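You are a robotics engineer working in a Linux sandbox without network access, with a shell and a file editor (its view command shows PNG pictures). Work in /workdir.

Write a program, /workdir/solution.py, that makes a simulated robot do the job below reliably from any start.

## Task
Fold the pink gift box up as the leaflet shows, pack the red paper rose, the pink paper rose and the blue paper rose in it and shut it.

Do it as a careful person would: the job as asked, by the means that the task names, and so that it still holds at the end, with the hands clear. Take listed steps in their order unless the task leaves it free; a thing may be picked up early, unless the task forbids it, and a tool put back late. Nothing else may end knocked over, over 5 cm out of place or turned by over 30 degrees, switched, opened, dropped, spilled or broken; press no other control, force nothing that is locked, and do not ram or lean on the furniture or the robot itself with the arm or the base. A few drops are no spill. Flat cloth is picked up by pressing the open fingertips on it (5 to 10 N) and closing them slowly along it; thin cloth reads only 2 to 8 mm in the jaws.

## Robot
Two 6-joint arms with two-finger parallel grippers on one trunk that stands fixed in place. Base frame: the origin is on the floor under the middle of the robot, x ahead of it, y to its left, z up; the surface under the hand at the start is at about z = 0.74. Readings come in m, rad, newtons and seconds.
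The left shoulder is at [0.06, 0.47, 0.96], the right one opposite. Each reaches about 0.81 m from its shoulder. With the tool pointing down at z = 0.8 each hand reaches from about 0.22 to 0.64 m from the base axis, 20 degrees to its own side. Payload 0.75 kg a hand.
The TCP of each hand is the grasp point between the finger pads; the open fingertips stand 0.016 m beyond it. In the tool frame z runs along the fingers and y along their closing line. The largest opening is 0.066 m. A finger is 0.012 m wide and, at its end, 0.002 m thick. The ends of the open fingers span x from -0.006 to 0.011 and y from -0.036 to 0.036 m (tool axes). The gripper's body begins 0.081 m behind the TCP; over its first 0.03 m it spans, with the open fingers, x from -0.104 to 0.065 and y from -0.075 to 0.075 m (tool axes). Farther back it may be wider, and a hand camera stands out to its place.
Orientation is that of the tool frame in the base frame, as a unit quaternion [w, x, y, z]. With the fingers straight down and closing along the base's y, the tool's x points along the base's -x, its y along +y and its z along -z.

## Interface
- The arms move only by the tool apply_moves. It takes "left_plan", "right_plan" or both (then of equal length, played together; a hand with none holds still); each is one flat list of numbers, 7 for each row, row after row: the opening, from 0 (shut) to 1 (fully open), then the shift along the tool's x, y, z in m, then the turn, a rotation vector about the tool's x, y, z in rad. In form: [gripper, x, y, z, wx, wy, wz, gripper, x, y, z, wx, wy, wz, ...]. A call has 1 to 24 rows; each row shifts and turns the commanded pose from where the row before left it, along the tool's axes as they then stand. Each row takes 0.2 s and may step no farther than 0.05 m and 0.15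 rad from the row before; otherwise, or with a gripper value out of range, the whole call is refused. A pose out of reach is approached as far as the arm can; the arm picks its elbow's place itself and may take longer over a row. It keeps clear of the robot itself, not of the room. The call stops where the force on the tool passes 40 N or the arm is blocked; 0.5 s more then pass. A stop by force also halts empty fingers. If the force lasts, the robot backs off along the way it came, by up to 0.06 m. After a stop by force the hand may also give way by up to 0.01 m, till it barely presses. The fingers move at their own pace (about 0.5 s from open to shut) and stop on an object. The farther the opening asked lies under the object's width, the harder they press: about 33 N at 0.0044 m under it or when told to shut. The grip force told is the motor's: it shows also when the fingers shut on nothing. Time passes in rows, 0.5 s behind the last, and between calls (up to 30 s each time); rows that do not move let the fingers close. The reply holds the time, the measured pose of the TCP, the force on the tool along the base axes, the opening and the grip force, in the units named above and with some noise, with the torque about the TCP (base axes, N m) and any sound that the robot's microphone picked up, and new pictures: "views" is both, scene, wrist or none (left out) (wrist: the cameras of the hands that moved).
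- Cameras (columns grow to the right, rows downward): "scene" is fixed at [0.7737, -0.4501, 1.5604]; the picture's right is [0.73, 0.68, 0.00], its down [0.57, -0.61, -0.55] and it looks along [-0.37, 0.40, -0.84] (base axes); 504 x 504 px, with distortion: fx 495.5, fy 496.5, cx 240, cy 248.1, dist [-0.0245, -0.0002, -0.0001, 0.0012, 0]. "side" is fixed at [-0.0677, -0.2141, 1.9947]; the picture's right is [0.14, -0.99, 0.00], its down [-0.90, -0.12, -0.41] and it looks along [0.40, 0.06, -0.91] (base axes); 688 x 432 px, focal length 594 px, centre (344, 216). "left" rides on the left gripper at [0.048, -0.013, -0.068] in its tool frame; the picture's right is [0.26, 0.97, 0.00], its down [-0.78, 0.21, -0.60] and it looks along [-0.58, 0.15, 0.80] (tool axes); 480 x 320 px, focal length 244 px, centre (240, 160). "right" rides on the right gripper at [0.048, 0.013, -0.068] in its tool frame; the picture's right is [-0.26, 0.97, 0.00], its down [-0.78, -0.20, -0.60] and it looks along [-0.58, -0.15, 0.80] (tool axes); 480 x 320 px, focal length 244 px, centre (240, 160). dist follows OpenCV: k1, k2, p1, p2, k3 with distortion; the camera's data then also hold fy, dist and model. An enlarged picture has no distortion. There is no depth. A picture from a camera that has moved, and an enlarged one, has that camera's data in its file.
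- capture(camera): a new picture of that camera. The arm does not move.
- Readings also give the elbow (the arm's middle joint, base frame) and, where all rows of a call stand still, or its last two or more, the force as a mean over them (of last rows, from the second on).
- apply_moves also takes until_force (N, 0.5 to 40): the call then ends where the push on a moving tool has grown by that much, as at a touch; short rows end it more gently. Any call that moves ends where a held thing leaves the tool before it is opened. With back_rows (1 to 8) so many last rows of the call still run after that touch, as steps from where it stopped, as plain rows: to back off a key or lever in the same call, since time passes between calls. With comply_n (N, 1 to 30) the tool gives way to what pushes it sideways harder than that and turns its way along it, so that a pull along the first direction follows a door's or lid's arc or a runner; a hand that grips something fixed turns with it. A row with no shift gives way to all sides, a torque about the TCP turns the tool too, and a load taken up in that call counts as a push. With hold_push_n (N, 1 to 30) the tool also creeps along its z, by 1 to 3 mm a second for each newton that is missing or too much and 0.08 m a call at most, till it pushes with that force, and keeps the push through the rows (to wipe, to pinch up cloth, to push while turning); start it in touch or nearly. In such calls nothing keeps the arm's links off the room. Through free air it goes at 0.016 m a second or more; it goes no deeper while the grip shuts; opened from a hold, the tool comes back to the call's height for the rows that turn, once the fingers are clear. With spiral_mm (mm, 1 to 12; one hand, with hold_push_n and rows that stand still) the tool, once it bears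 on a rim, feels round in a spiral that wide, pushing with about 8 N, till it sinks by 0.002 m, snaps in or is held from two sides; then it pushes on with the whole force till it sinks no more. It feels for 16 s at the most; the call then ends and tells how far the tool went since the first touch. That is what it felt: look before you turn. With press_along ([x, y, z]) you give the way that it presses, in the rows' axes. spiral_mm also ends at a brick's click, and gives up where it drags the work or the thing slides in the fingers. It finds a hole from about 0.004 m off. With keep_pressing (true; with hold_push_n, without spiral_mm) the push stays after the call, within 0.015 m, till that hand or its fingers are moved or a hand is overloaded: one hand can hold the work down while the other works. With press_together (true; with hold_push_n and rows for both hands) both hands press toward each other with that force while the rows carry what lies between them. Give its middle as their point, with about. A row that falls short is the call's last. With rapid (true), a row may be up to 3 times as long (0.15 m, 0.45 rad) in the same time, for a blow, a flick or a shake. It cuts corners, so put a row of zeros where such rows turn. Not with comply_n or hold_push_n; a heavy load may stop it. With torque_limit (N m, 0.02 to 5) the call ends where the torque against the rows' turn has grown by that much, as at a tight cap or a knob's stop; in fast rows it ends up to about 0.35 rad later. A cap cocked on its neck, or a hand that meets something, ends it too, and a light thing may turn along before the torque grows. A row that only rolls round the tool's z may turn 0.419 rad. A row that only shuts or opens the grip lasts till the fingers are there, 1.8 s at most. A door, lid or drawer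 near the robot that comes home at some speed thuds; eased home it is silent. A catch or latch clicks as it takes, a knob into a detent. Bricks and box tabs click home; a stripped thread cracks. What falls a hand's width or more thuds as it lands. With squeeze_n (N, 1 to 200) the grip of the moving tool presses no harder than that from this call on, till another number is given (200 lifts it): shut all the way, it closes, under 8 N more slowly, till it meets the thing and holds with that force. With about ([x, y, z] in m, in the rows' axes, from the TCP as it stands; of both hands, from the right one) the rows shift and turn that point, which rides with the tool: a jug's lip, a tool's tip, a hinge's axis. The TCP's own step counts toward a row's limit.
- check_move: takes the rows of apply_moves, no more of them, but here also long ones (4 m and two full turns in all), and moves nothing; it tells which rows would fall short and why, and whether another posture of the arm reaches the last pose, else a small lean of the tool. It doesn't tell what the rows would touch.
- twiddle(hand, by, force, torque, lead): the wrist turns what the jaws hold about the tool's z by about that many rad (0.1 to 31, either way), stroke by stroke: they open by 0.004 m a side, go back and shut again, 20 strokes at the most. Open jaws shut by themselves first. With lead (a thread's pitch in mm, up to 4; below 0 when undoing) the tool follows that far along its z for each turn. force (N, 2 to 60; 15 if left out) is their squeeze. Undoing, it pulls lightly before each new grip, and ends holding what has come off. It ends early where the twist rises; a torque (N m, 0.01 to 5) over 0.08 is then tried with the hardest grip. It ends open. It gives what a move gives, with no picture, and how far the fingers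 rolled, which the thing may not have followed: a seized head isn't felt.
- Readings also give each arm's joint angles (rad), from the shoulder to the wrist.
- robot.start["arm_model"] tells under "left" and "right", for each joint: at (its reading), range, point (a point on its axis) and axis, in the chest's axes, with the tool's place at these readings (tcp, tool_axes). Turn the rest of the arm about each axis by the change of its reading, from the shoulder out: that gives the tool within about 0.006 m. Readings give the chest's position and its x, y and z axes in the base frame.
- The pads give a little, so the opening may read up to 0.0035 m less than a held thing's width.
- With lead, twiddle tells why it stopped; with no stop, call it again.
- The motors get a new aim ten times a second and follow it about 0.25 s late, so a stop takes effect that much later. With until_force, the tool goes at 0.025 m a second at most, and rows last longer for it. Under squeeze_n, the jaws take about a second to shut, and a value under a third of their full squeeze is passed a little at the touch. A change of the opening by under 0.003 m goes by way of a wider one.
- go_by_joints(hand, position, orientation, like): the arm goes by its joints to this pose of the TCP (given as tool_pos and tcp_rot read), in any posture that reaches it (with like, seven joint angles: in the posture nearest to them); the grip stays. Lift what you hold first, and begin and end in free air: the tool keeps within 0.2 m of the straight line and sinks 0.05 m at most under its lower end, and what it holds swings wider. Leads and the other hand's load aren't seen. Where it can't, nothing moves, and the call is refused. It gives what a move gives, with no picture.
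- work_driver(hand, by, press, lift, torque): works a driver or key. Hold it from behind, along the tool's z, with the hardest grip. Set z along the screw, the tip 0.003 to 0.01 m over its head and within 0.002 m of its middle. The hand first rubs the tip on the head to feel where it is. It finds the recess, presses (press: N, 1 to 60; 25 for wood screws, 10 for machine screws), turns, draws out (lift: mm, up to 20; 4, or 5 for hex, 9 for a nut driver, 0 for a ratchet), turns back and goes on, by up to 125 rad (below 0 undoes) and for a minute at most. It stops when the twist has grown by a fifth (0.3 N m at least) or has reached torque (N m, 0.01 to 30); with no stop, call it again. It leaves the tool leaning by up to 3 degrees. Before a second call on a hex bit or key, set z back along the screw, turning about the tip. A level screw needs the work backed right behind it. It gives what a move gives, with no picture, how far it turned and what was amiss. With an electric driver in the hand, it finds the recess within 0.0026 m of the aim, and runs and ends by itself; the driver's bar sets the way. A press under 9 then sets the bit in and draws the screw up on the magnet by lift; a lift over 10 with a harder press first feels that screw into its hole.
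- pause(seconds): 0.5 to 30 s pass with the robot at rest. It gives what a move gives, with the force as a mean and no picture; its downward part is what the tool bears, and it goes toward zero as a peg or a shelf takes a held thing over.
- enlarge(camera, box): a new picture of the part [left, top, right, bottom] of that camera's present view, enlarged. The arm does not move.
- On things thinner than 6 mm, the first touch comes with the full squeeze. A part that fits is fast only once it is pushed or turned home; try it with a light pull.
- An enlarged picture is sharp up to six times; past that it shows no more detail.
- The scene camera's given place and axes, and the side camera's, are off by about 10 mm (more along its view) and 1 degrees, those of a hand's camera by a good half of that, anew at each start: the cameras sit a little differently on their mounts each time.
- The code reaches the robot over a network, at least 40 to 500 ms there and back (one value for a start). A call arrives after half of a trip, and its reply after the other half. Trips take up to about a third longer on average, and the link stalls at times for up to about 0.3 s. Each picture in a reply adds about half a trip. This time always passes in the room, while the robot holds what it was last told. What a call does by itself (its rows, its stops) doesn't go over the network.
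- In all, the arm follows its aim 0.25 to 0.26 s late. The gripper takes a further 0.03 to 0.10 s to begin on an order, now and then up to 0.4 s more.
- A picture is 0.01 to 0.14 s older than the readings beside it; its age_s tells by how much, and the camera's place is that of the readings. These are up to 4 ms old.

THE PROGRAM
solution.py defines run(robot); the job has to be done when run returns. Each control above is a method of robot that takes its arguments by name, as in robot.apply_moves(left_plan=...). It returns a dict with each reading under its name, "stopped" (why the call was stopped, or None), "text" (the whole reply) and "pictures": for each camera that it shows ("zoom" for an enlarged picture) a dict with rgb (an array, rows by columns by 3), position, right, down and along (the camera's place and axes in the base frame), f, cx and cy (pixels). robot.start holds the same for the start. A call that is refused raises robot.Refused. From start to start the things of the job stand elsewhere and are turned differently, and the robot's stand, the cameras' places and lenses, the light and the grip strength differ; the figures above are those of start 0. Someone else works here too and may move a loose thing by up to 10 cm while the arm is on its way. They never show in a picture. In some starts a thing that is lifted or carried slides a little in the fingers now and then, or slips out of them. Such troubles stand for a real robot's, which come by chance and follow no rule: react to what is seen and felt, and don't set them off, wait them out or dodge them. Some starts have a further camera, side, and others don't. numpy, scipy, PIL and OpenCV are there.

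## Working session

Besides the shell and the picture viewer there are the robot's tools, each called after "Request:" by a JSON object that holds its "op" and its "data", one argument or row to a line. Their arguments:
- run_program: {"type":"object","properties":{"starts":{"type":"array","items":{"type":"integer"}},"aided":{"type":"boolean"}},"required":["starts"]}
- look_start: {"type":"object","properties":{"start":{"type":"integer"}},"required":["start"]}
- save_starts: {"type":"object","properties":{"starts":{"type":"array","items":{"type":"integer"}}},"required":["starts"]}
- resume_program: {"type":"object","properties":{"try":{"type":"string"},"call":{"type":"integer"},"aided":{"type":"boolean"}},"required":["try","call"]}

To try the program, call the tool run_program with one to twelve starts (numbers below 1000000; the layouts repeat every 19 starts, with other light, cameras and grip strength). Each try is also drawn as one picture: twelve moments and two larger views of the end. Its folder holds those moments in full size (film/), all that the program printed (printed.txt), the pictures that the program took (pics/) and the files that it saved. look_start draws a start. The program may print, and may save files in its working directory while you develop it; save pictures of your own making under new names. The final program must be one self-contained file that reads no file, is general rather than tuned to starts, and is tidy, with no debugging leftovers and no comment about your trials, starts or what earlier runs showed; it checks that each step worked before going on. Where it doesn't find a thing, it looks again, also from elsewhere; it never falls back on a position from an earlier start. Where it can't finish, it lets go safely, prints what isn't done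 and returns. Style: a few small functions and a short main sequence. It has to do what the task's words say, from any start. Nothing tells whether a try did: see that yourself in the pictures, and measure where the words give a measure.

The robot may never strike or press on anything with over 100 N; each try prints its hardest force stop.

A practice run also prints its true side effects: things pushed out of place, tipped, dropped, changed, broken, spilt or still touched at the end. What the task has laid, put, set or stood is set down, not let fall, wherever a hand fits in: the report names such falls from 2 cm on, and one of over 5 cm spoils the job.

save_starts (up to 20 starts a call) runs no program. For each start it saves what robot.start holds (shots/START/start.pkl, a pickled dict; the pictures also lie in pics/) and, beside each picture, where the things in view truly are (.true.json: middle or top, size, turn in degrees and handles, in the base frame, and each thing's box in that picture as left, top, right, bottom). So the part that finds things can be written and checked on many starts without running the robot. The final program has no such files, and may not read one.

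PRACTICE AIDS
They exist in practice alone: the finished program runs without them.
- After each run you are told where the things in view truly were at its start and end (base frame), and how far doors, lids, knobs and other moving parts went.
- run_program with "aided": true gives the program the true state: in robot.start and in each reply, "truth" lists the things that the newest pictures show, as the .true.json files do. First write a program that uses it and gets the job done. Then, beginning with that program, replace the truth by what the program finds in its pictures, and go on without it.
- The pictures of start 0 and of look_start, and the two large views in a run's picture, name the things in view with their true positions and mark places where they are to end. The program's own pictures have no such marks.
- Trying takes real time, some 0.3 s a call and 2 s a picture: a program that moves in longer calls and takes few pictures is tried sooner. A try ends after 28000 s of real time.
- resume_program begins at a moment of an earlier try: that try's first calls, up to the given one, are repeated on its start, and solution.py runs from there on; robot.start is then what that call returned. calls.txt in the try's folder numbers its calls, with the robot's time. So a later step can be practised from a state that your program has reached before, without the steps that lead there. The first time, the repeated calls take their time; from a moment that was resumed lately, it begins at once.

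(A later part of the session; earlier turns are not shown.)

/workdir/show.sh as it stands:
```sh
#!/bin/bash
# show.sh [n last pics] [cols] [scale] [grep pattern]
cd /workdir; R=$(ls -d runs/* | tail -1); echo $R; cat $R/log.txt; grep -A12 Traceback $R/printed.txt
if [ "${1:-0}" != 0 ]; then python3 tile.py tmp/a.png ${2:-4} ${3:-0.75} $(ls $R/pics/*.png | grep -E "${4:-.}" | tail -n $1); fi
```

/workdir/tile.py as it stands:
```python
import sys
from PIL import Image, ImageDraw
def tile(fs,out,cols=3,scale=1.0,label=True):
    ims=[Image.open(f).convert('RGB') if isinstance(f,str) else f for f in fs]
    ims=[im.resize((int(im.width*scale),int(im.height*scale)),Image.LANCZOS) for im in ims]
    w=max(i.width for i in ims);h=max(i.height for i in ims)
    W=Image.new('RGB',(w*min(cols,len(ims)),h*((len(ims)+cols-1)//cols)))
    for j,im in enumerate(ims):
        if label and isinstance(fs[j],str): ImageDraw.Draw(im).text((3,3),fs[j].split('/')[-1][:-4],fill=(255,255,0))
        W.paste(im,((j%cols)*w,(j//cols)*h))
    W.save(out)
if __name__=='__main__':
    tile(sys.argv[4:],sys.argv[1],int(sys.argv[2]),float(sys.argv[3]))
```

```bash
cd /workdir && cat dev/fold.py && cat dev/e20.py
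```

```text
def hinge_frame(box, point, outward):
    """x outward across the hinge, z up; origin on the table under the hinge"""
    return box @ frame(about(2, outward), np.r_[point, 0] * MM)

def straddle(hinge, spin, back, roll, opening, force=0, lift=0, pinch=0):
    """The inner fingertip stands on the card, back mm behind the hinge; the hand is rolled inward about it."""
    inner = np.array([-back, 0, 2.5 + lift])
    across = about(1, -roll)[:, 0]
    pose = hand_pose(hinge, inner + across * (opening / 2 + 1.4), (-roll, 0), spin)
    down = np.array([0, 0, -force])
    return pose, np.clip((opening - pinch) / 66, 0, 1), np.r_[down, np.cross(carry(hinge, inner * MM) - pose[:3, 3], down)]

def panel_edge(depth, back, angle):
    """The panel's outer corner, seen from the inner fingertip."""
    a = np.radians(angle)
    return np.array([back + depth * np.cos(a) + 1.25 * np.sin(a), depth * np.sin(a) - 1.25 * np.cos(a) - 1.25])

def carrying_roll(depth, back, start, angle):
    """Roll that keeps the edge, met at the angle start, at the same place on the outer finger."""
    x, z = panel_edge(depth, back, start)
    up = z + x * np.radians(2.3)
    x, z = panel_edge(depth, back, angle)
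    return np.degrees(np.arctan2(z, x) - np.arcsin(up / np.hypot(x, z)))

def touching_opening(depth, back, angle, roll):
    """Opening at which the outer finger touches the panel."""
    a, r = np.radians([angle, roll])
    x, z = panel_edge(depth, back, angle)
    by_edge = x * np.cos(r) + z * np.sin(r) - 0.08 * (z * np.cos(r) - x * np.sin(r))
    by_tip = (back * np.sin(a) + 1.25 * (1 + np.cos(a))) / np.sin(a - r) if angle - roll > 80 else 0
    return max(by_edge, by_tip) - 1.4

SEATED = -2.6
def tip_heights(arm, hinge):
    """Heights (mm) of the inner and the outer fingertip."""
    tips = carry(inverse(hinge) @ arm.pose, np.outer([1, -1], [0, arm.opening / 2, 0]))
    return tips[np.argsort(tips[:, 0]), 2] / MM

def fold_pass(rig, hand, hinge, spin, depth, start, top, most_roll, st=lambda t: 0):
    arm, press = rig.arms[hand], 27
    flat = start < 3.5
    back = min(46, 63 - depth * (np.cos(np.radians(start)) - 0.05 * np.sin(np.radians(start))))
    seated = SEATED if start < 8 else -1.1

    def stance(*numbers, **more):
        return straddle(hinge, spin, back, *numbers, **more)
    rig.hop(hand, stance(seated, 66, lift=50)[0], grip=1)
    rig.fly(hand, stance(seated, 66, lift=7)[0])
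    rig.move({hand: [stance(seated, 66, lift=1), stance(seated, 66, press)]})
    press -= np.clip(arm.load[2] - 27, 0, 8)
    st('press')
    if flat and arm.load[2] > 15:
        arm.correct(arm.errors - np.eye(18)[11] * np.clip(tip_heights(arm, hinge)[0] - 2.5, -3, 3) * MM)
    felt = opening = touching_opening(depth, back, start, seated)
    for roll in (seated, -2.0, -1.9, -1.2, -0.4) if start < 8 else [seated] * (3 if start < 24 else 1):
        rig.move({hand: [stance(roll, felt, press, pinch=np.interp(start, [8, 24, 35], [4, 2.5, 0]))]})
        felt = arm.opening / MM + arm.squeeze / 20
        st(f'close {roll}')
    reach, path = back + (felt - opening) * (start < 24), []
    steps = []
    for angle in np.linspace(start, top, int((top - start) / 3) + 2)[1:]:
        if angle - roll < 50:
            roll = carrying_roll(depth, reach, start, angle)
            if roll > most_roll + 2:
                break
        else:
            x, z = panel_edge(min(0.72 * depth, reach - 9), reach, angle)
            roll = min(most_roll, roll + 2.5, np.degrees(np.arctan2(z, x)) if angle > 120 else 90)
            x, z = panel_edge(depth, reach, angle)
            if x + (z - 2) * np.tan(np.radians(roll + 4)) < 1.5:
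                break
        opening = touching_opening(depth, reach, angle, roll)
        steps.append(stance(roll, opening, press, pinch=np.interp(angle - roll, [15, 25, 35, 50], [4, 3.3, 1.5, 0])))
        last = roll, opening, angle
    rig.follow(hand, path + steps[::-2][::-1])
    st(f'top {np.round(last)} reach {reach:.1f}')
    for _ in range(5 * (last[2] > 145)):
        if arm.pose[2, 3] < arm.goal[2, 3] + 0.0025:
            break
        rig.wait(2); st('wait')
    rig.wait(5 if last[2] > 145 else 2)
    rig.follow(hand, [stance(last[0], o, 12) for o in np.linspace(last[1], 66, 4)[1:]]
               + [stance(last[0], 66, lift=4), stance(last[0], 66, lift=30), stance(0, 66, lift=50)])
    st('off')

def pressing(force):
    return np.array([0, 0, -force, 0, 0, 0.0])

def hold(rig, hand, box, point, lean=30, force=20):
    """Presses the box on the table with the shut fingers, leaning toward the hand's own side."""
    side = 1 if hand == "left" else -1
    def at(height):
        return hand_pose(box, (*point, height), (0, side * lean), side * 90)
    rig.hop(hand, at(50), grip=0)
    rig.fly(hand, at(9))
    rig.move({hand: [(at(3), 0, NO_PUSH), (at(3), 0, pressing(force))]})

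def let_go(rig, hand):
    pose = rig.arms[hand].goal
    rig.go(hand, lifted(pose, 0.004), lifted(pose, 0.08))

def fold_ear(rig, hand, box, sx, sy, top, st):
    """sx, sy: the signs of the ear's corner."""
    def at(angle, height=24):
        a = np.radians(angle)
        return hand_pose(box, (sx * (71.5 - 36 * np.sin(a)), sy * (73.3 + 36 * np.cos(a)), height), (0, 0), sx * sy * (angle - 90))
    over = frame(origin=box[:3, 0] * sx * 0.011)
    rig.hop(hand, hand_pose(box, (sx * 60, sy * 110, 75)), grip=0.7)
    rig.fly(hand, over @ at(0, 60))
    rig.fly(hand, over @ at(0))
    rig.go(hand, at(0), grip=0.01, step=0.004); st('pinch')
    rig.go(hand, *[at(a) for a in np.linspace(0, 70, 6)[1:]], swing=0.14); st('half')
    rig.go(hand, *[at(a) for a in np.linspace(70, top, 6)[1:]], swing=0.14); st('top')
    rig.wait(5)
    rig.go(hand, *[at(a) for a in np.linspace(top, 88, 4)[1:]], swing=0.14)
    rig.go(hand, at(88), grip=0.35)
    rig.go(hand, at(88, 75)); st('off')

def shift_box(rig, box, target, sx, angle, hand="right"):
    """Slides the box by the raised side that stands at this angle."""
    def at(place, lift=0):
        a = np.radians(angle)
        return lifted(hand_pose(place, (sx * (71.5 + 23 * np.cos(a)), -20, 24), (sx * (90 - angle), 0), 90), lift * MM)
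    rig.hop(hand, at(box, 40), grip=0.45)
    rig.fly(hand, at(box))
    rig.go(hand, at(box), grip=0)
    rig.go(hand, at(box, 2), at(target, 2), step=0.015, swing=0.05)
    rig.go(hand, at(target), grip=0.45)
    rig.go(hand, at(target, 55))


def heading(degrees):
    return np.array([np.cos(np.radians(degrees)), np.sin(np.radians(degrees))])

def wall_point(angles, along, out=1.25):
    """(Y, Z) on the inner wall, this far from its crease; the angles are those of front wall, wall top and inner wall."""
    wall, top, inner = np.cumsum(angles)
    return [76.5, 1.25] + 43.2 * heading(wall) + 6.7 * heading(top) + along * heading(inner) + out * heading(inner - 90)

def front_stance(box, tip, lean, opening, finger=0, aside=0):
    """The tip of the finger toward the lid (-1) or away from it (1), or their middle (0), is at (Y, Z)."""
    middle = tip - finger * opening / 2 * heading(-lean)
    return hand_pose(box, (38 * aside, *middle), (10 * aside, lean)), np.clip(opening / 66, 0, 1), NO_PUSH

def table_pose(point, height, lean=(0, 0), spin=0):
    return hand_pose(planar(*point, 0), (0, 0, height), lean, spin)

def pick(rig, hand, pose):
    rig.hop(hand, lifted(pose, 0.045), grip=1)
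    rig.fly(hand, pose)
    rig.go(hand, pose, grip=0, squeeze_n=5)
    state(rig, np.eye(4), 'grip', hand)
    rig.go(hand, lifted(pose, 0.08))
    state(rig, np.eye(4), 'up', hand)

def put(rig, hand, pose, room=8):
    arm = rig.arms[hand]
    rig.hop(hand, lifted(pose, 0.05), 0.085)
    rig.fly(hand, lifted(pose, 0.008))
    rig.go(hand, pose)
    state(rig, np.eye(4), 'down', hand)
    rig.go(hand, pose, grip=min(1, (arm.opening + room * MM) / FULL_OPENING), squeeze_n=200)
    rig.go(hand, lifted(pose, 0.08))

def raise_front(rig, box, bent, st):
    def scoop(bend, off=0):
        tip = wall_point((0, 3, bend - 3), 40.5) - np.interp(bend, [20, 70], [9, 15]) * heading(67) + [off, 0]
        return front_stance(box, tip, 20, 26, 1)

    def pinched(wall, lean, opening=0, force=0):
        return *front_stance(box, wall_point((wall, 3, 87 - lean - wall), 25, 0), lean, opening)[:2], pressing(force)
    rig.hop("left", lifted(scoop(bent, 8)[0], 0.04), grip=0.4, squeeze_n=200)
    rig.fly("left", scoop(bent, 8)[0])
    rig.move({"left": [scoop(bend) for bend in np.linspace(bent, 68, 6)]}); st('scoop')
    rig.move({"left": [pinched(0, 20, 3), pinched(0, 20)]}, step=0.005); st('pinch')
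    rig.move({"left": [pinched(0, lean, force=14) for lean in (15, 5, -5, -15, -22)]}); st('bend')
    rig.wait(4); st('bent')
    rig.move({"left": [pinched(wall, -10) for wall in range(0, 41, 10)]}); st('40')
    rig.move({"left": [pinched(wall, -10) for wall in range(50, 81, 10)]}); st('80')
    rig.wait(4)
    rig.move({"left": [pinched(wall, -10) for wall in (70, 60, 50)] + [pinched(48, -10, 30)]})
    rig.go("left", lifted(rig.arms["left"].goal, 0.05)); st('off')

def roll_front(rig, box, angles, st):
    def pushing(angles, off=(0, 0)):
        return front_stance(box, wall_point(angles, 28, 2.5) + off, 22, 48, -1, 1)

    def rolling(slope):
        top, lean = np.interp(slope, [175, 240], [20, 50]), np.interp(slope, [185, 230], [20, 4])
        tip = wall_point((91, top, slope - 91 - top), 29, 3)
        wall = np.interp(slope, [170, 195], [90, 78])
        return front_stance(box, tip, lean, (wall - tip[0]) / np.cos(np.radians(lean)), -1, 1)

    def closing(opening, height):
        return front_stance(box, np.array([78, height]), 3, opening, 1, 1)
    start, grip, _ = pushing(angles, (12, 0))
    rig.hop("left", lifted(start, 0.04), 0.11, grip=grip)
    rig.fly("left", start)
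    rig.move({"left": [pushing((55, 10, 48)), pushing((72, 13, 54)), pushing((90, 17, 58))]}, step=0.012); st('wall 90')
    for slopes in ((175, 180, 185, 190, 195), (205, 215, 225, 232)):
        rig.follow("left", [rolling(slope) for slope in slopes], step=0.012); st(f'slope {slopes[-1]}')
    rig.follow("left", [closing(*p) for p in ((23, 25), (20, 24), (16, 24))]); st('closing')
    rig.follow("left", [closing(*p) for p in ((12, 24), (8, 24))]); st('closed')

def press_top(rig, box, st):
    def at(height):
        return hand_pose(box, (-50, 71, height), (-12, -15), -90)
    rig.go("right", hand_pose(box, (0, -30, 70), (0, -30), -90), hand_pose(box, (-50, -10, 70), (-12, -15), -90))
    rig.fly("right", at(70))
    rig.fly("right", at(55))
    for force in (0, 10, 18, 26):
        rig.go("right", at(46), push=pressing(force)); st(f'press {force}')
    rig.go("right", at(48), at(70), hand_pose(box, (-50, -40, 80), (-12, -15), -90))
    pose = rig.arms["left"].pose
    rig.go("left", pose, grip=0.6); st('open')
    rig.go("left", lifted(pose, 0.06)); st('done')

def lid_point(wall, lid, along, out=1.25):
    """(Y, Z) on the lid, this far from its crease; the angles are those of the back wall and the lid."""
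    return ([76.5, 1.25] + 43.5 * heading(wall) + along * heading(wall + lid) + out * heading(wall + lid - 90)) * [-1, 1]

def lift_lid(rig, box, flap, st):
    def pinching(wall, opening=0):
        grip = lid_point(wall, 0, 142.7, 0) + 16 * heading(180 - wall - flap)
        return hand_pose(box, (0, *grip), (0, min(wall + flap - 88, 48))), opening / 66, NO_PUSH
    rig.hop("right", lifted(pinching(0)[0], 0.04), grip=0.4)
    rig.fly("right", pinching(0)[0])
    rig.move({"right": [pinching(0)]}); st('pinch')
    rig.follow("right", [pinching(wall) for wall in range(5, 46, 5)]); st('45')
    rig.wait(5)
    rig.follow("right", [pinching(wall) for wall in (38, 31, 25)] + [pinching(24, 30)])
    pose = rig.arms["right"].goal
    rig.go("right", pose @ frame(origin=(0, 0, -0.04))); st('off')

def pushing_lid(box, slope, off=0, forward=0):
    wall = min(slope - 5, 90)
    lean = np.interp(slope, [25, 90, 150, 180], [-48, -25, -20, -10])
    corner = lid_point(wall, slope - wall, 142.7, 1.25 + off)
    tip = corner + 18 * heading(-max(slope, 105 + lean)) + [forward - 5, 0]
    return hand_pose(box, (-20, *tip), (0, lean), 90), 0, NO_PUSH

def push_lid(rig, box, start, end, st):
    first = pushing_lid(box, start)[0]
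    behind = frame(origin=-box[:3, 1] * 0.025) @ first
    rig.hop("right", behind, first[2, 3] - TABLE_Z + 0.08, grip=0)
    for slopes in np.array_split(np.arange(start, end + 1, 6), 3):
        rig.follow("right", [pushing_lid(box, slope) for slope in slopes]); st(f'lid {slopes[-1]}')
def run(robot):
    rig,ex=restore(robot,BLOB); T=rig.robot.truth
    fold1(rig,'left lid wing',(68,-203),0,90,34.4,160,30,90,'right',1,True)
    box=truebox(rig)
    def st(t):
        zoom(rig,'scene',carry(box,[0,-.06,.08]),0.22); rig.wait(.5); state(rig,box,t,'right')
    hold(rig,'left',box,(0,-30),30); mark(rig,'held')
    lift_lid(rig,box,101,st); mark(rig,'lifted')
    push_lid(rig,box,T['back wall']['now']+T['lid']['now'],100,st); rig.wait(5)
    rig.move({'right':[pushing_lid(box,s) for s in (90,75,60,50)]+[pushing_lid(box,50,20)]}); st('back')
    let_go(rig,'left'); mark(rig,'wall up')
    box=truebox(rig)
    def at(h): return hand_pose(box,(45,74,h),(0,35),90)
    rig.hop('left',at(70),.09); rig.fly('left',at(53)); rig.move({'left':[(at(47),0,NO_PUSH),(at(47),0,pressing(20))]}); state(rig,box,'hold','left'); mark(rig,'top held')
    for slopes in ((50,60,70,80,90),(100,110,120,130),(138,144,150,156)):
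        rig.follow('right',[pushing_lid(box,s) for s in slopes]); st(f'lid {slopes[-1]}')
    rig.go('left',at(49),hand_pose(box,(45,110,70),(0,35),90),hand_pose(box,(45,160,100),(0,20),90)); st('left off'); mark(rig,'left off')
    for s in (162,168,174,180):
        rig.follow('right',[pushing_lid(box,s)]); st(f'lid {s}')
    p=pushing_lid(box,180,0,5)[0]
    rig.go('right',p,push=pressing(10)); st('press')
    rig.wait(5)
    rig.go('right',lifted(p,.005),lifted(p,.1)); st('off')
    rig.wait(10); st('later')
```

Request:
{"op": "resume_program", "data": {
  "try": "053_start1",
  "call": 484,
  "aided": true
}}

```text
start 1: the program ran to its end; ended at 1052 s after 86 calls; force stops 1, the hardest at 40 N; side effects: none; picture: runs/054_start1/film.png
truly, at the start (base frame, m): pink gift box middle [0.354, -0.061, 0.741], turned 171.0 degrees; paper rose middle [0.533, 0.154, 0.753], turned -14.0 degrees; pink gift box inside top [0.354, -0.063, 0.743], turned 171.0 degrees; paper rose middle [0.345, 0.172, 0.754], turned 61.0 degrees; paper rose middle [0.631, 0.075, 0.754], turned 99.0 degrees; glue applicator middle [0.52, 0.275, 0.804], turned -90.0 degrees; fringed pompom middle [0.39, 0.3, 0.751], turned 90.0 degrees; pink gift box inner wall middle [0.378, 0.084, 0.741], turned to 0.0 degrees (shut 90.0, open 0.0); pink gift box wall top middle [0.374, 0.06, 0.741], turned to 0.0 degrees (shut 90.0, open 0.0); pink gift box back wall middle [0.338, -0.158, 0.741], turned to -0.0 degrees (shut 90.0, open 0.0); pink gift box right back ear middle [0.247, -0.143, 0.741], turned to 0.0 degrees (shut 90.0, open 0.0); pink gift box front wall middle [0.37, 0.036, 0.741], turned to -0.0 degrees (shut 90.0, open 0.0); pink gift box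 right front ear middle [0.278, 0.052, 0.741], turned to -0.0 degrees (shut 90.0, open 0.0); pink gift box right side middle [0.262, -0.047, 0.741], turned to -0.0 degrees (shut 90.0, open 0.0); pink gift box left back ear middle [0.43, -0.173, 0.741], turned to 0.0 degrees (shut 90.0, open 0.0); pink gift box lid middle [0.324, -0.25, 0.741], turned to 0.0 degrees (shut 90.0, open 0.0)
truly, at the end (base frame, m): pink gift box middle [0.383, 0.013, 0.741], turned 177.0 degrees; paper rose middle [0.533, 0.154, 0.753], turned -14.0 degrees; pink gift box inside top [0.383, 0.011, 0.743], turned 177.0 degrees; paper rose middle [0.441, 0.219, 0.754], turned 61.0 degrees; paper rose middle [0.631, 0.075, 0.754], turned 99.0 degrees; pink gift box lid flap middle [0.381, -0.034, 0.904], turned to 101.1 degrees (shut 90.0, open 0.0); pink gift box wall top middle [0.387, 0.086, 0.785], turned to 88.9 degrees (shut 90.0, open 0.0); pink gift box right lid wing middle [0.314, -0.05, 0.842], turned to 94.7 degrees (shut 90.0, open 0.0); pink gift box lid middle [0.379, -0.07, 0.844], turned to 55.5 degrees (shut 90.0, open 0.0); pink gift box front wall middle [0.387, 0.089, 0.763], turned to 89.3 degrees (shut 90.0, open 0.0); pink gift box inner wall middle [0.387, 0.082, 0.763], turned to 90.2 degrees (shut 90.0, open 0.0); pink gift box left lid wing middle [0.445, -0.057, 0.842], turned to 95.2 degrees (shut 90.0, open 0.0); glue applicator middle [0.52, 0.275, 0.804], turned -90.0 degrees; pink gift box right side middle [0.312, 0.017, 0.763], turned to 91.3 degrees (shut 90.0, open 0.0); pink gift box left side middle [0.455, 0.009, 0.763], turned to 89.5 degrees (shut 90.0, open 0.0); pink gift box right back ear middle [0.332, -0.059, 0.762], turned to 87.8 degrees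 (shut 90.0, open 0.0)
truly, parts that move: pink gift box inner wall turns from 90 (shut) to 0 (open) degrees: 0 at the start, 0 to 90.2 on the way, 90.2 at the end; pink gift box wall top turns from 90 (shut) to 0 (open) degrees: 0 at the start, 0 to 89.4 on the way, 88.9 at the end; pink gift box back wall turns from 90 (shut) to 0 (open) degrees: -0 at the start, -1.1 to 90.6 on the way, 90.6 at the end; pink gift box right back ear turns from 90 (shut) to 0 (open) degrees: 0 at the start, 0 to 90.1 on the way, 87.8 at the end; pink gift box front wall turns from 90 (shut) to 0 (open) degrees: -0 at the start, -0 to 89.8 on the way, 89.3 at the end; pink gift box right front ear turns from 90 (shut) to 0 (open) degrees: -0 at the start, -0 to -0 on the way, -0 at the end; pink gift box right side turns from 90 (shut) to 0 (open) degrees: -0 at the start, -0 to 91.5 on the way, 91.3 at the end; pink gift box left back ear turns from 90 (shut) to 0 (open) degrees: 0 at the start, 0 to 89.1 on the way, 87.2 at the end
```

```bash
cd /workdir && ./show.sh 12 4 0.6 zoom; cat dev/dbg.py
```

```text
runs/054_start1
   angle 83.7
[495] top [ 20.  23. 160.] reach 46.0 [-44.9   2.7] [-23.1  10.6] miss [-0.  1. -0.] -0.0 F [-2. -0. 22.] op 23.2 1N a= [159.4] [0.386, 0.004] 180.0
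[497] off [-45.3  50.5] [20.6 50.2] miss [-3. -2. -2.] 0.2 F [-6. -4.  1.] op 65.9 0N a= [95.4] [0.384, 0.003] 180.0
MARK held at call 501
[507] pinch  r:[  -0.2 -260.5   16. ] miss[-0.2 -0.9 -1.  -0.2  0.2  0.1] F[3. 3. 0.] op1.5,34N | Ls=89.1 Rs=91.4 LF=89.5 LB=86.4 RB=86.3 fw=89.3 wt=89.1 iw=90.0 Lw=95.4 Rw=94.7 fl=103.4 box=[0.385, 0.001, 0.741],180.0,0
[510] 45  r:[  -0.4 -198.4  139.7] miss[-0.4 -3.5 -2.1 -0.7  0.2  0. ] F[ -7. -10.   0.] op1.5,33N | Ls=89.1 Rs=91.3 LB=86.4 RB=86.7 fw=89.3 wt=89.0 iw=90.0 bw=31.5 lid=16.6 Lw=95.4 fl=90.6 box=[0.385, 0.001, 0.741],180.0,0
[515] off  r:[  -1.1 -214.5  121.6] miss[-1.1 -1.2 -0.5 -0.2  0.3  0.4] F[-4. -6. -0.] op30.1,0N | Ls=89.1 Rs=91.3 LF=89.5 LB=86.4 RB=86.7 fw=89.3 wt=89.0 iw=90.0 bw=10.0 lid=3.5 Lw=95.4 fl=101.3 box=[0.385, 0.001, 0.741],180.0,0
MARK lifted at call 515
[521] lid 37.5  r:[ -19.9 -225.5   95.1] miss[ 0.1 -2.   0.4 -0.1 -0.   0.1] F[ 0. -1. -4.] op0.0,25N | Ls=89.1 Rs=91.3 LF=89.5 LB=86.4 RB=86.7 fw=89.3 wt=89.0 iw=90.1 bw=27.5 lid=12.2 Rw=94.7 fl=101.3 box=[0.385, 0.001, 0.741],180.0,0
[524] lid 67.5  r:[ -20.8 -155.2  152.3] miss[-0.8 -3.4 -1.8 -0.6  0.3  0.1] F[-4. -4.  0.] op0.0,26N | Ls=89.1 Rs=91.3 LB=86.4 RB=87.9 fw=89.3 wt=89.0 iw=90.1 bw=53.1 lid=17.0 Rw=94.7 fl=101.3 box=[0.385, 0.001, 0.741],180.0,0
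[527] lid 97.5  r:[-21.5 -70.5 165.1] miss[-1.5 -4.1 -3.4 -0.9  0.1  0. ] F[-4. -4. -1.] op0.0,25N | Ls=89.1 Rs=91.3 LB=89.0 RB=89.2 fw=89.3 wt=89.0 iw=90.1 bw=83.3 lid=15.6 Rw=94.7 fl=101.3 box=[0.385, 0.001, 0.741],180.0,0
[531] back  r:[ -19.7 -214.1  111.8] miss[ 0.3 -1.2  0.5 -0.4  0.1 -0.2] F[0. 0. 2.] op0.0,26N | Ls=89.1 Rs=91.3 LB=87.2 RB=87.3 fw=89.3 wt=89.0 iw=90.1 bw=40.7 lid=5.3 Rw=94.7 fl=101.3 box=[0.385, 0.001, 0.741],180.0,0
MARK wall up at call 532
[536] hold  l:[46.1 73.3 47.9] miss[ 1.1 -0.7  0.9 -0.1 -0.1 -0.2] F[-0.  1. 16.] op0.0,24N | Ls=89.1 Rs=91.3 LF=89.5 LB=87.2 RB=87.2 fw=89.4 wt=89.0 iw=90.1 bw=40.1 lid=5.0 Lw=95.3 Rw=94.7 fl=101.3 box=[0.384, 0.002, 0.741],180.0,0
MARK top held at call 536
[539] lid 90  r:[-22.2 -89.7 165.4] miss[-2.2 -3.1 -3.9 -0.9  0.3  0.1] F[-4. -4.  0.] op0.0,26N | Ls=89.1 Rs=91.3 LF=89.6 fw=89.5 wt=88.9 iw=90.1 bw=78.9 lid=10.5 Lw=95.3 Rw=94.7 fl=101.2 box=[0.384, 0.002, 0.743],180.0,1
[542] lid 130  r:[-20.2  -7.4 137.1] miss[-0.2 -5.1 -4.  -1.  -0.1  0.3] F[-4. -6.  0.] op0.0,26N | Ls=89.1 Rs=91.3 LF=89.8 fw=89.7 wt=88.9 iw=90.1 bw=90.6 lid=36.9 Lw=95.3 Rw=94.7 fl=101.2 box=[0.384, 0.002, 0.743],180.0,1
[545] lid 156  r:[-19.7  27.7  92.1] miss[ 0.3 -4.2 -4.6 -1.1  0.3 -0. ] F[-5. -8.  1.] op0.0,26N | Ls=89.1 Rs=91.3 LF=89.5 RB=90.0 fw=89.3 wt=88.9 iw=90.1 lid=65.3 Lw=95.3 Rw=94.7 fl=101.2 box=[0.384, 0.002, 0.743],180.0,1
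[548] left off  r:[-20.   28.1  92.2] miss[-0.  -3.8 -4.4 -1.1  0.1  0.1] F[-4. -6.  2.] op0.0,25N | Ls=89.1 Rs=91.3 LF=89.5 RB=90.0 fw=89.3 wt=88.9 iw=90.1 lid=64.9 Lw=95.3 Rw=94.7 fl=101.2 box=[0.383, 0.004, 0.741],179.0,0
MARK left off at call 548
[551] lid 162  r:[-19.8  33.2  79.3] miss[ 0.2 -3.5 -5.2 -0.9  0.2  0. ] F[-5. -8.  1.] op0.0,26N | Ls=89.1 Rs=91.3 LF=89.5 RB=90.0 fw=89.3 wt=88.9 iw=90.1 lid=71.7 Lw=95.3 Rw=94.7 fl=101.1 box=[0.383, 0.004, 0.741],179.0,0
[554] lid 168  r:[-19.7  35.9  67.4] miss[ 0.3 -4.3 -4.5 -0.9 -0.2 -0. ] F[-3. -4.  1.] op0.0,26N | Ls=89.1 Rs=91.3 LF=89.5 RB=90.0 fw=89.3 wt=88.9 iw=90.1 lid=78.0 Lw=95.3 Rw=94.7 fl=101.1 box=[0.383, 0.004, 0.741],179.0,0
[557] lid 174  r:[-19.5  38.   53.5] miss[ 0.5 -4.4 -5.5 -1.   0.  -0.1] F[-4. -7.  2.] op0.0,26N | Ls=89.1 Rs=91.3 LF=89.5 RB=90.0 fw=89.3 wt=88.9 iw=90.2 lid=85.4 Lw=95.3 Rw=94.7 fl=101.0 box=[0.383, 0.004, 0.741],179.0,0
[560] lid 180  r:[-18.9  38.7  40.9] miss[ 1.1 -4.5 -5.1 -1.  -0.1  0. ] F[-5. -9.  2.] op0.0,25N | Ls=89.4 Rs=91.3 LF=89.5 RB=90.0 fw=89.3 wt=88.9 iw=90.2 lid=92.2 Lw=95.3 Rw=94.7 fl=101.0 box=[0.384, 0.004, 0.741],179.0,0
[563] press  r:[-18.   40.5  39.8] miss[ 2.  -7.7 -6.2 -1.6 -0.1 -0.2] F[ -6. -10.  11.] op0.0,26N | Ls=89.4 Rs=91.3 LF=89.5 RB=90.1 fw=89.3 wt=88.9 iw=90.2 lid=92.5 Lw=95.3 Rw=94.7 fl=104.6 box=[0.384, 0.006, 0.741],178.0,0
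[567] off  r:[-19.9  43.  135.3] miss[  0.1  -5.2 -10.7  -1.7   0.2   0.2] F[ 0.  0. -3.] op0.0,26N | Ls=89.5 Rs=91.3 LF=89.5 RB=90.1 fw=89.3 wt=88.9 iw=90.2 lid=62.1 Lw=95.2 Rw=94.7 fl=101.1 box=[0.383, 0.013, 0.741],177.0,0
[570] later  r:[-19.5  44.7 140.6] miss[ 0.5 -3.5 -5.4 -1.2 -0.1  0.2] F[ 3.  3. -2.] op0.0,26N | Ls=89.5 Rs=91.3 LF=89.5 fw=89.3 wt=88.9 iw=90.2 lid=55.5 Lw=95.2 Rw=94.7 fl=101.1 box=[0.383, 0.013, 0.741],177.0,0

import pickle, time, os
np.set_printoptions(precision=4,suppress=True,linewidth=200)
LOG=open('log.txt','w')
def log(*a): print(*a,file=LOG,flush=True)
SHORT={'left side':'Ls','right side':'Rs','left front ear':'LF','right front ear':'RF','left back ear':'LB','right back ear':'RB','front wall':'fw','wall top':'wt','inner wall':'iw','back wall':'bw','lid':'lid','left lid wing':'Lw','right lid wing':'Rw','lid flap':'fl'}
class Spy:
    """wraps the robot, keeps the truth"""
    def __init__(s,robot):
        s._r=robot; s.Refused=robot.Refused; s.start=robot.start; s.truth={}; s.n=0; s.fresh=set(); s.eat(robot.start)
    def eat(s,r):
        for t in r.get('truth',[]):
            k=t['name'].replace('pink gift box','').strip(); s.truth[k]=t; s.fresh.add(k)
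        if 'sound' in r or 'click' in r['text'] or 'thud' in r['text']: log('   call',s.n,'SOUND',[l for l in r['text'].split('\n') if 'sound' in l or 'click' in l or 'thud' in l])
        if r['stopped']: log('   call',s.n,'STOPPED',r['stopped'])
        if 'out of reach' in r['text']: log('   call',s.n,[l for l in r['text'].split('\n') if 'out of reach' in l])
        return r
    def __getattr__(s,n):
        def f(**k):
            snap(); r=getattr(s._r,n)(**k); s.n+=1; return s.eat(r)
        return f
    def angles(s):
        o=' '.join(f"{SHORT[k]}={s.truth[k]['now']:.1f}" for k in SHORT if k in s.fresh and abs(s.truth[k]['now'])>0.55)
        if '' in s.fresh: t=s.truth['']; o+=f" box={t['centre']},{t['yaw']},{t['tilt']}"
        s.fresh=set(); return o
    def place(s):
        t=s.truth['']; return np.array([t['centre'][0],t['centre'][1],np.radians((t['yaw']%360)-180)])
def zoom(rig,c,P,half):
    pic=FIXED[c]; d=np.array(P)-pic['position']; z=d@pic['along']
    u,v=pic['cx']+pic['f']*(d@pic['right'])/z,pic['cy']+pic['f']*(d@pic['down'])/z; H,W=pic['shape']; a=half*pic['f']/z; b=a*H/W
    u=np.clip(u,a,W-a); v=np.clip(v,b,H-b)
    return rig.robot.enlarge(camera=c,box=[int(u-a),int(v-b),int(u+a),int(v+b)])['pictures']['zoom']
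FIXED={}
MEM={}; RIG=[]; SNAPS=open('snaps.pkl','wb')
def snap():
    if RIG:
        rig=RIG[0]; pickle.dump(dict(arms={h:a.__dict__ for h,a in rig.arms.items()},FIXED=FIXED,extra=MEM,n=rig.robot.n,truth=rig.robot.truth),SNAPS); SNAPS.flush()
import atexit; atexit.register(snap)
def mark(rig,name): log('MARK',name,'at call',rig.robot.n); snap()
def begin(robot):
    spy=Spy(robot)
    for c in ('scene','side'):
        p=robot.start.get('pictures',{}).get(c)
        if p: FIXED[c]={**{k:v for k,v in p.items() if k!='rgb'},'shape':p['rgb'].shape[:2]}
    RIG.append(Rig(spy)); return RIG[0]
def restore(robot,blob):
    import base64
    d=pickle.loads(base64.b64decode(blob)); rig=Rig.__new__(Rig); rig.robot=Spy(robot); rig.robot.n=d['n']; rig.reply=robot.start; rig.arms={}
    rig.robot.truth={**d.get('truth',{}),**rig.robot.truth}
    for h,a in d['arms'].items(): rig.arms[h]=Arm.__new__(Arm); rig.arms[h].__dict__.update(a)
    FIXED.update(d['FIXED']); MEM.update(d['extra']); RIG.append(rig); return rig,MEM
def state(rig,box,tag,*hands):
    s=''
    for h in hands:
        a=rig.arms[h]; p=carry(inverse(box),a.pose[:3,3])*1e3; g=gap(a.goal,a.pose); e=np.r_[g[:3]@box[:3,:3]*1e3,g[3:]@box[:3,:3]*57.3]
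        s+=f" {h[0]}:{np.round(p,1)} miss{np.round(e,1)} F{np.round(np.array(rig.reply[h+'_force'])@box[:3,:3],0)} op{a.opening*1e3:.1f},{rig.reply[h+'_gripper_force']:.0f}N"
    log(f'[{rig.robot.n}]',tag,s,'|',rig.robot.angles())
def truebox(rig):
    return planar(*(rig.robot.place()+MEM['off']))
def spot(rig,h,box,s):
    return np.round(carry(inverse(box)@rig.arms[h].pose,np.array(s)*MM)*1e3,1)

def fold1(rig,name,pt,out,sp,L,top,R,good,h='right',tries=4,quiet=False):
    arm=rig.arms[h]; names=name.split('+')
    ang=lambda: sum(rig.robot.truth[n]['now'] for n in names)
    def st(t):
        if quiet and not t.startswith(('top','off')): return
        b=truebox(rig); p=inverse(hinge_frame(b,pt,out))@arm.pose; a,c=sorted([carry(p,[0,s*arm.opening/2,0])[[0,2]]*1e3 for s in (1,-1)],key=lambda x:x[0])
        g=gap(arm.goal,arm.pose); R_=hinge_frame(b,pt,out)[:3,:3]
        log(f'[{rig.robot.n}]',t,np.round(a,1),np.round(c,1),'miss',np.round(g[:3]@R_*1e3),np.round(g[3:]@R_*57.3,1)[1],'F',np.round(arm.load[:3]@R_),f'op {arm.opening*1e3:.1f} {arm.squeeze:.0f}N',"a=",[rig.robot.truth[n]['now'] for n in names],rig.robot.truth['']['centre'][:2],rig.robot.truth['']['yaw'])
    for k in range(tries):
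        peek(rig,h,hand_pose(hinge_frame(truebox(rig),pt,out),(10,0,125),(0,0),sp)@frame(origin=(.05,0,0)),name)
        a0=max(0,ang()); log('   angle',a0)
        if a0>good: break
        fold_pass(rig,h,hinge_frame(truebox(rig),pt,out),sp,L,a0,top,R,st)

VIEWS=open('looks.pkl','wb')
def record(rig,view,tag):
    rig.wait(.5)
    pickle.dump(dict(picture=view.picture,pose=view.pose,opening=getattr(view,'opening',None),hand=view.arm and view.arm.name,camera=view.arm and view.arm.camera@twist(view.arm.errors[12:]),tag=tag,n=rig.robot.n,box=rig.robot.place()+MEM.get('off',0),
        angles={k:t['now'] for k,t in rig.robot.truth.items() if 'now' in t},fresh=set(rig.robot.fresh)),VIEWS); VIEWS.flush()
def peek(rig,h,pose,tag):
    rig.hop(h,pose,grip=1); rig.robot.fresh=set(); record(rig,rig.look(h),tag)
```

View /workdir/tmp/a.png

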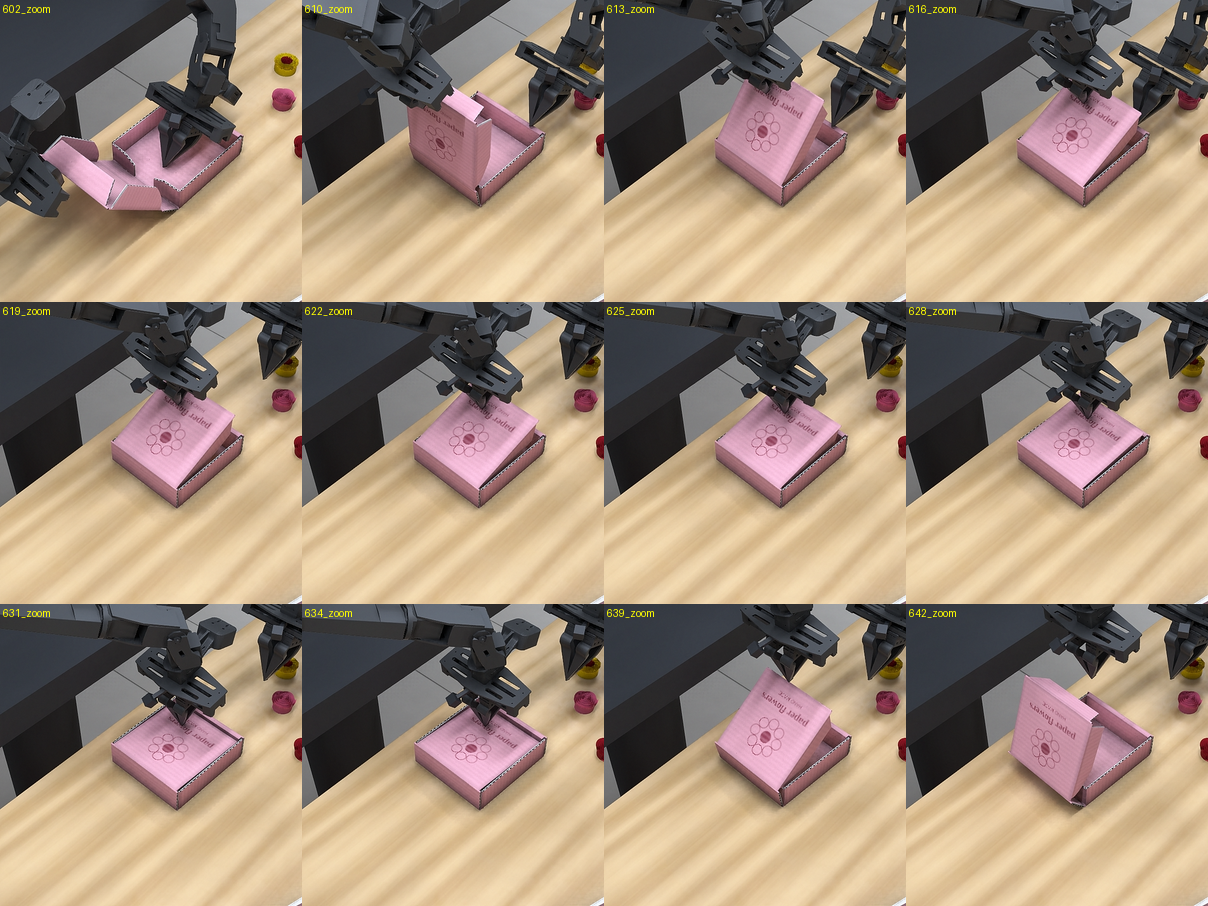

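```bash
cd /workdir && tail -32 runs/054_start1/calls.txt | cut -c1-220; ls runs/054_start1/pics | tail -30; ls runs/054_start1/film
```

```text
539 1011.5 s pause
540 1013.0 s apply_moves
541 1013.1 s enlarge
542 1014.2 s pause
543 1015.6 s apply_moves
544 1015.8 s enlarge
545 1016.9 s pause
546 1019.3 s apply_moves
547 1019.4 s enlarge
548 1020.5 s pause
549 1021.4 s apply_moves
550 1021.5 s enlarge
551 1022.6 s pause
552 1023.5 s apply_moves
553 1023.6 s enlarge
554 1024.8 s pause
555 1025.7 s apply_moves
556 1025.8 s enlarge
557 1027.0 s pause
558 1027.8 s apply_moves
559 1027.9 s enlarge
560 1029.1 s pause
561 1030.2 s apply_moves
562 1030.3 s enlarge
563 1031.6 s pause
564 1037.2 s pause
565 1039.0 s apply_moves
566 1039.2 s enlarge
567 1040.3 s pause
568 1050.9 s pause
569 1051.0 s enlarge
570 1052.2 s pause
592_zoom.json
592_zoom.png
595_zoom.json
595_zoom.png
598_zoom.json
598_zoom.png
602_zoom.json
602_zoom.png
610_zoom.json
610_zoom.png
613_zoom.json
613_zoom.png
616_zoom.json
616_zoom.png
619_zoom.json
619_zoom.png
622_zoom.json
622_zoom.png
625_zoom.json
625_zoom.png
628_zoom.json
628_zoom.png
631_zoom.json
631_zoom.png
634_zoom.json
634_zoom.png
639_zoom.json
639_zoom.png
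642_zoom.json
642_zoom.png
00_714s.png
01_754s.png
02_754s.png
03_796s.png
04_839s.png
05_884s.png
06_884s.png
07_932s.png
08_981s.png
09_1037s.png
10_1037s.png
11_1052s.png
```

```bash
cd /workdir
grep -v STOPPED runs/053_start1/log.txt | cut -c1-170 | grep -E "angle|top|off|MARK"; cat dev/e19.py; ls tmp | head -80
```

```text
MARK shifted at call 382
   angle 0.4
[393] top [39. 48. 74.] reach 27.5 [-26.9   3. ] [ 7.1 31.6] miss [ 3.  2. -1.] -0.6 F [ 5.  2. 19.] op 44.4 0N a= [0.4] [0.378, -0.025] 180.0
[395] off [-31.5  54.2] [34.  54.4] miss [-1.  1.  2.] -0.2 F [-4. -5. -2.] op 65.5 0N a= [0.6] [0.378, -0.025] 180.0
   angle 0.6
[406] top [39. 47. 71.] reach 25.2 [-23.    3.4] [10.  31.3] miss [ 2.  2. -1.] -0.8 F [ 4.  2. 21.] op 43.2 0N a= [29.9] [0.379, -0.025] -180.0
[408] off [-27.  53.] [38.8 53.6] miss [-1. -1.  1.] -0.5 F [-3. -4. -3.] op 65.8 0N a= [29.9] [0.379, -0.024] -180.0
   angle 29.9
[419] top [ 37.  12. 160.] reach 32.7 [-22.3   3.2] [-13.8   9.9] miss [11. -1. -0.] -1.9 F [ 7.  1. 29.] op 10.8 0N a= [146.7] [0.378, -0.024] -180.0
[421] off [-25.9  52.9] [39.8 53. ] miss [ 2. -1.  0.] -0.1 F [-4. -4. -2.] op 65.7 0N a= [86.1] [0.384, -0.022] -180.0
   angle 86.1
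[432] top [ 20.  23. 160.] reach 46.0 [-43.1   2.8] [-23.2  10.1] miss [ 3.  1. -0.] -0.1 F [ 0. -2. 29.] op 21.2 0N a= [159.7] [0.382, -0.022] -180.0
[434] off [-43.3  51.3] [22.5 51.3] miss [ 0.  0. -1.] -0.0 F [-4. -5. -3.] op 65.8 0N a= [94.8] [0.385, -0.021] -180.0
   angle 94.8
MARK w2 at call 439
   angle 0.8
[450] top [41. 47. 78.] reach 28.2 [-7.8  3.6] [19.  27.4] miss [ 5. -1. -3.] -1.0 F [ 5. -3. 20.] op 35.8 0N a= [66.0] [0.385, -0.011] -180.0
[452] off [-8.3  3.6] [24.8 33.9] miss [0. 0. 0.] 0.0 F [-1.  1.  6.] op 44.9 0N a= [36.1] [0.385, -0.011] -180.0
   angle 36.1
[464] top [ 19.  12. 170.] reach 36.4 [-25.7   2.5] [-11.7   7.4] miss [ 9. -2.  0.] -0.2 F [ 1. -0. 32.] op 14.8 14N a= [153.2] [0.385, -0.009] 180.0
[466] off [-19.1   4.3] [-0.3 10.9] miss [0. 0. 0.] 0.0 F [ 3. -2.  2.] op 20.0 0N a= [102.6] [0.386, -0.003] 180.0
   angle 90.7
[477] top [ 11.  21. 170.] reach 46.0 [-42.    2.5] [-22.7   6.4] miss [ 4.  0. -0.] -0.5 F [-0.  1. 25.] op 19.7 0N a= [169.5] [0.386, 0.001] 180.0
[479] off [-42.8  52.8] [23.  53.2] miss [1. 1. 0.] -0.4 F [-3.  6. -2.] op 65.8 0N a= [101.2] [0.386, 0.004] 180.0
   angle 101.2
MARK flap at call 484
def run(robot):
    rig,ex=restore(robot,BLOB)
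    shift_box(rig,truebox(rig),planar(.385,-.025,0),1,89); state(rig,truebox(rig),'shift'); mark(rig,'shifted')
    fold1(rig,'right lid wing',(-68,-203),180,-90,34.4,160,38,90,'right',5,False); mark(rig,'w2')
    fold1(rig,'lid flap',(0,-262.7),-90,90,34.2,170,40,96,'right',5,True); mark(rig,'flap')
a.png
fitk.py
ik.py
leaf.png
log.txt
looks.pkl
q.py
s16.pkl
scenes0.png
scenes12.png
scenes18.png
scenes6.png
snaps.pkl
state.pkl
tr.py
track.pkl
```

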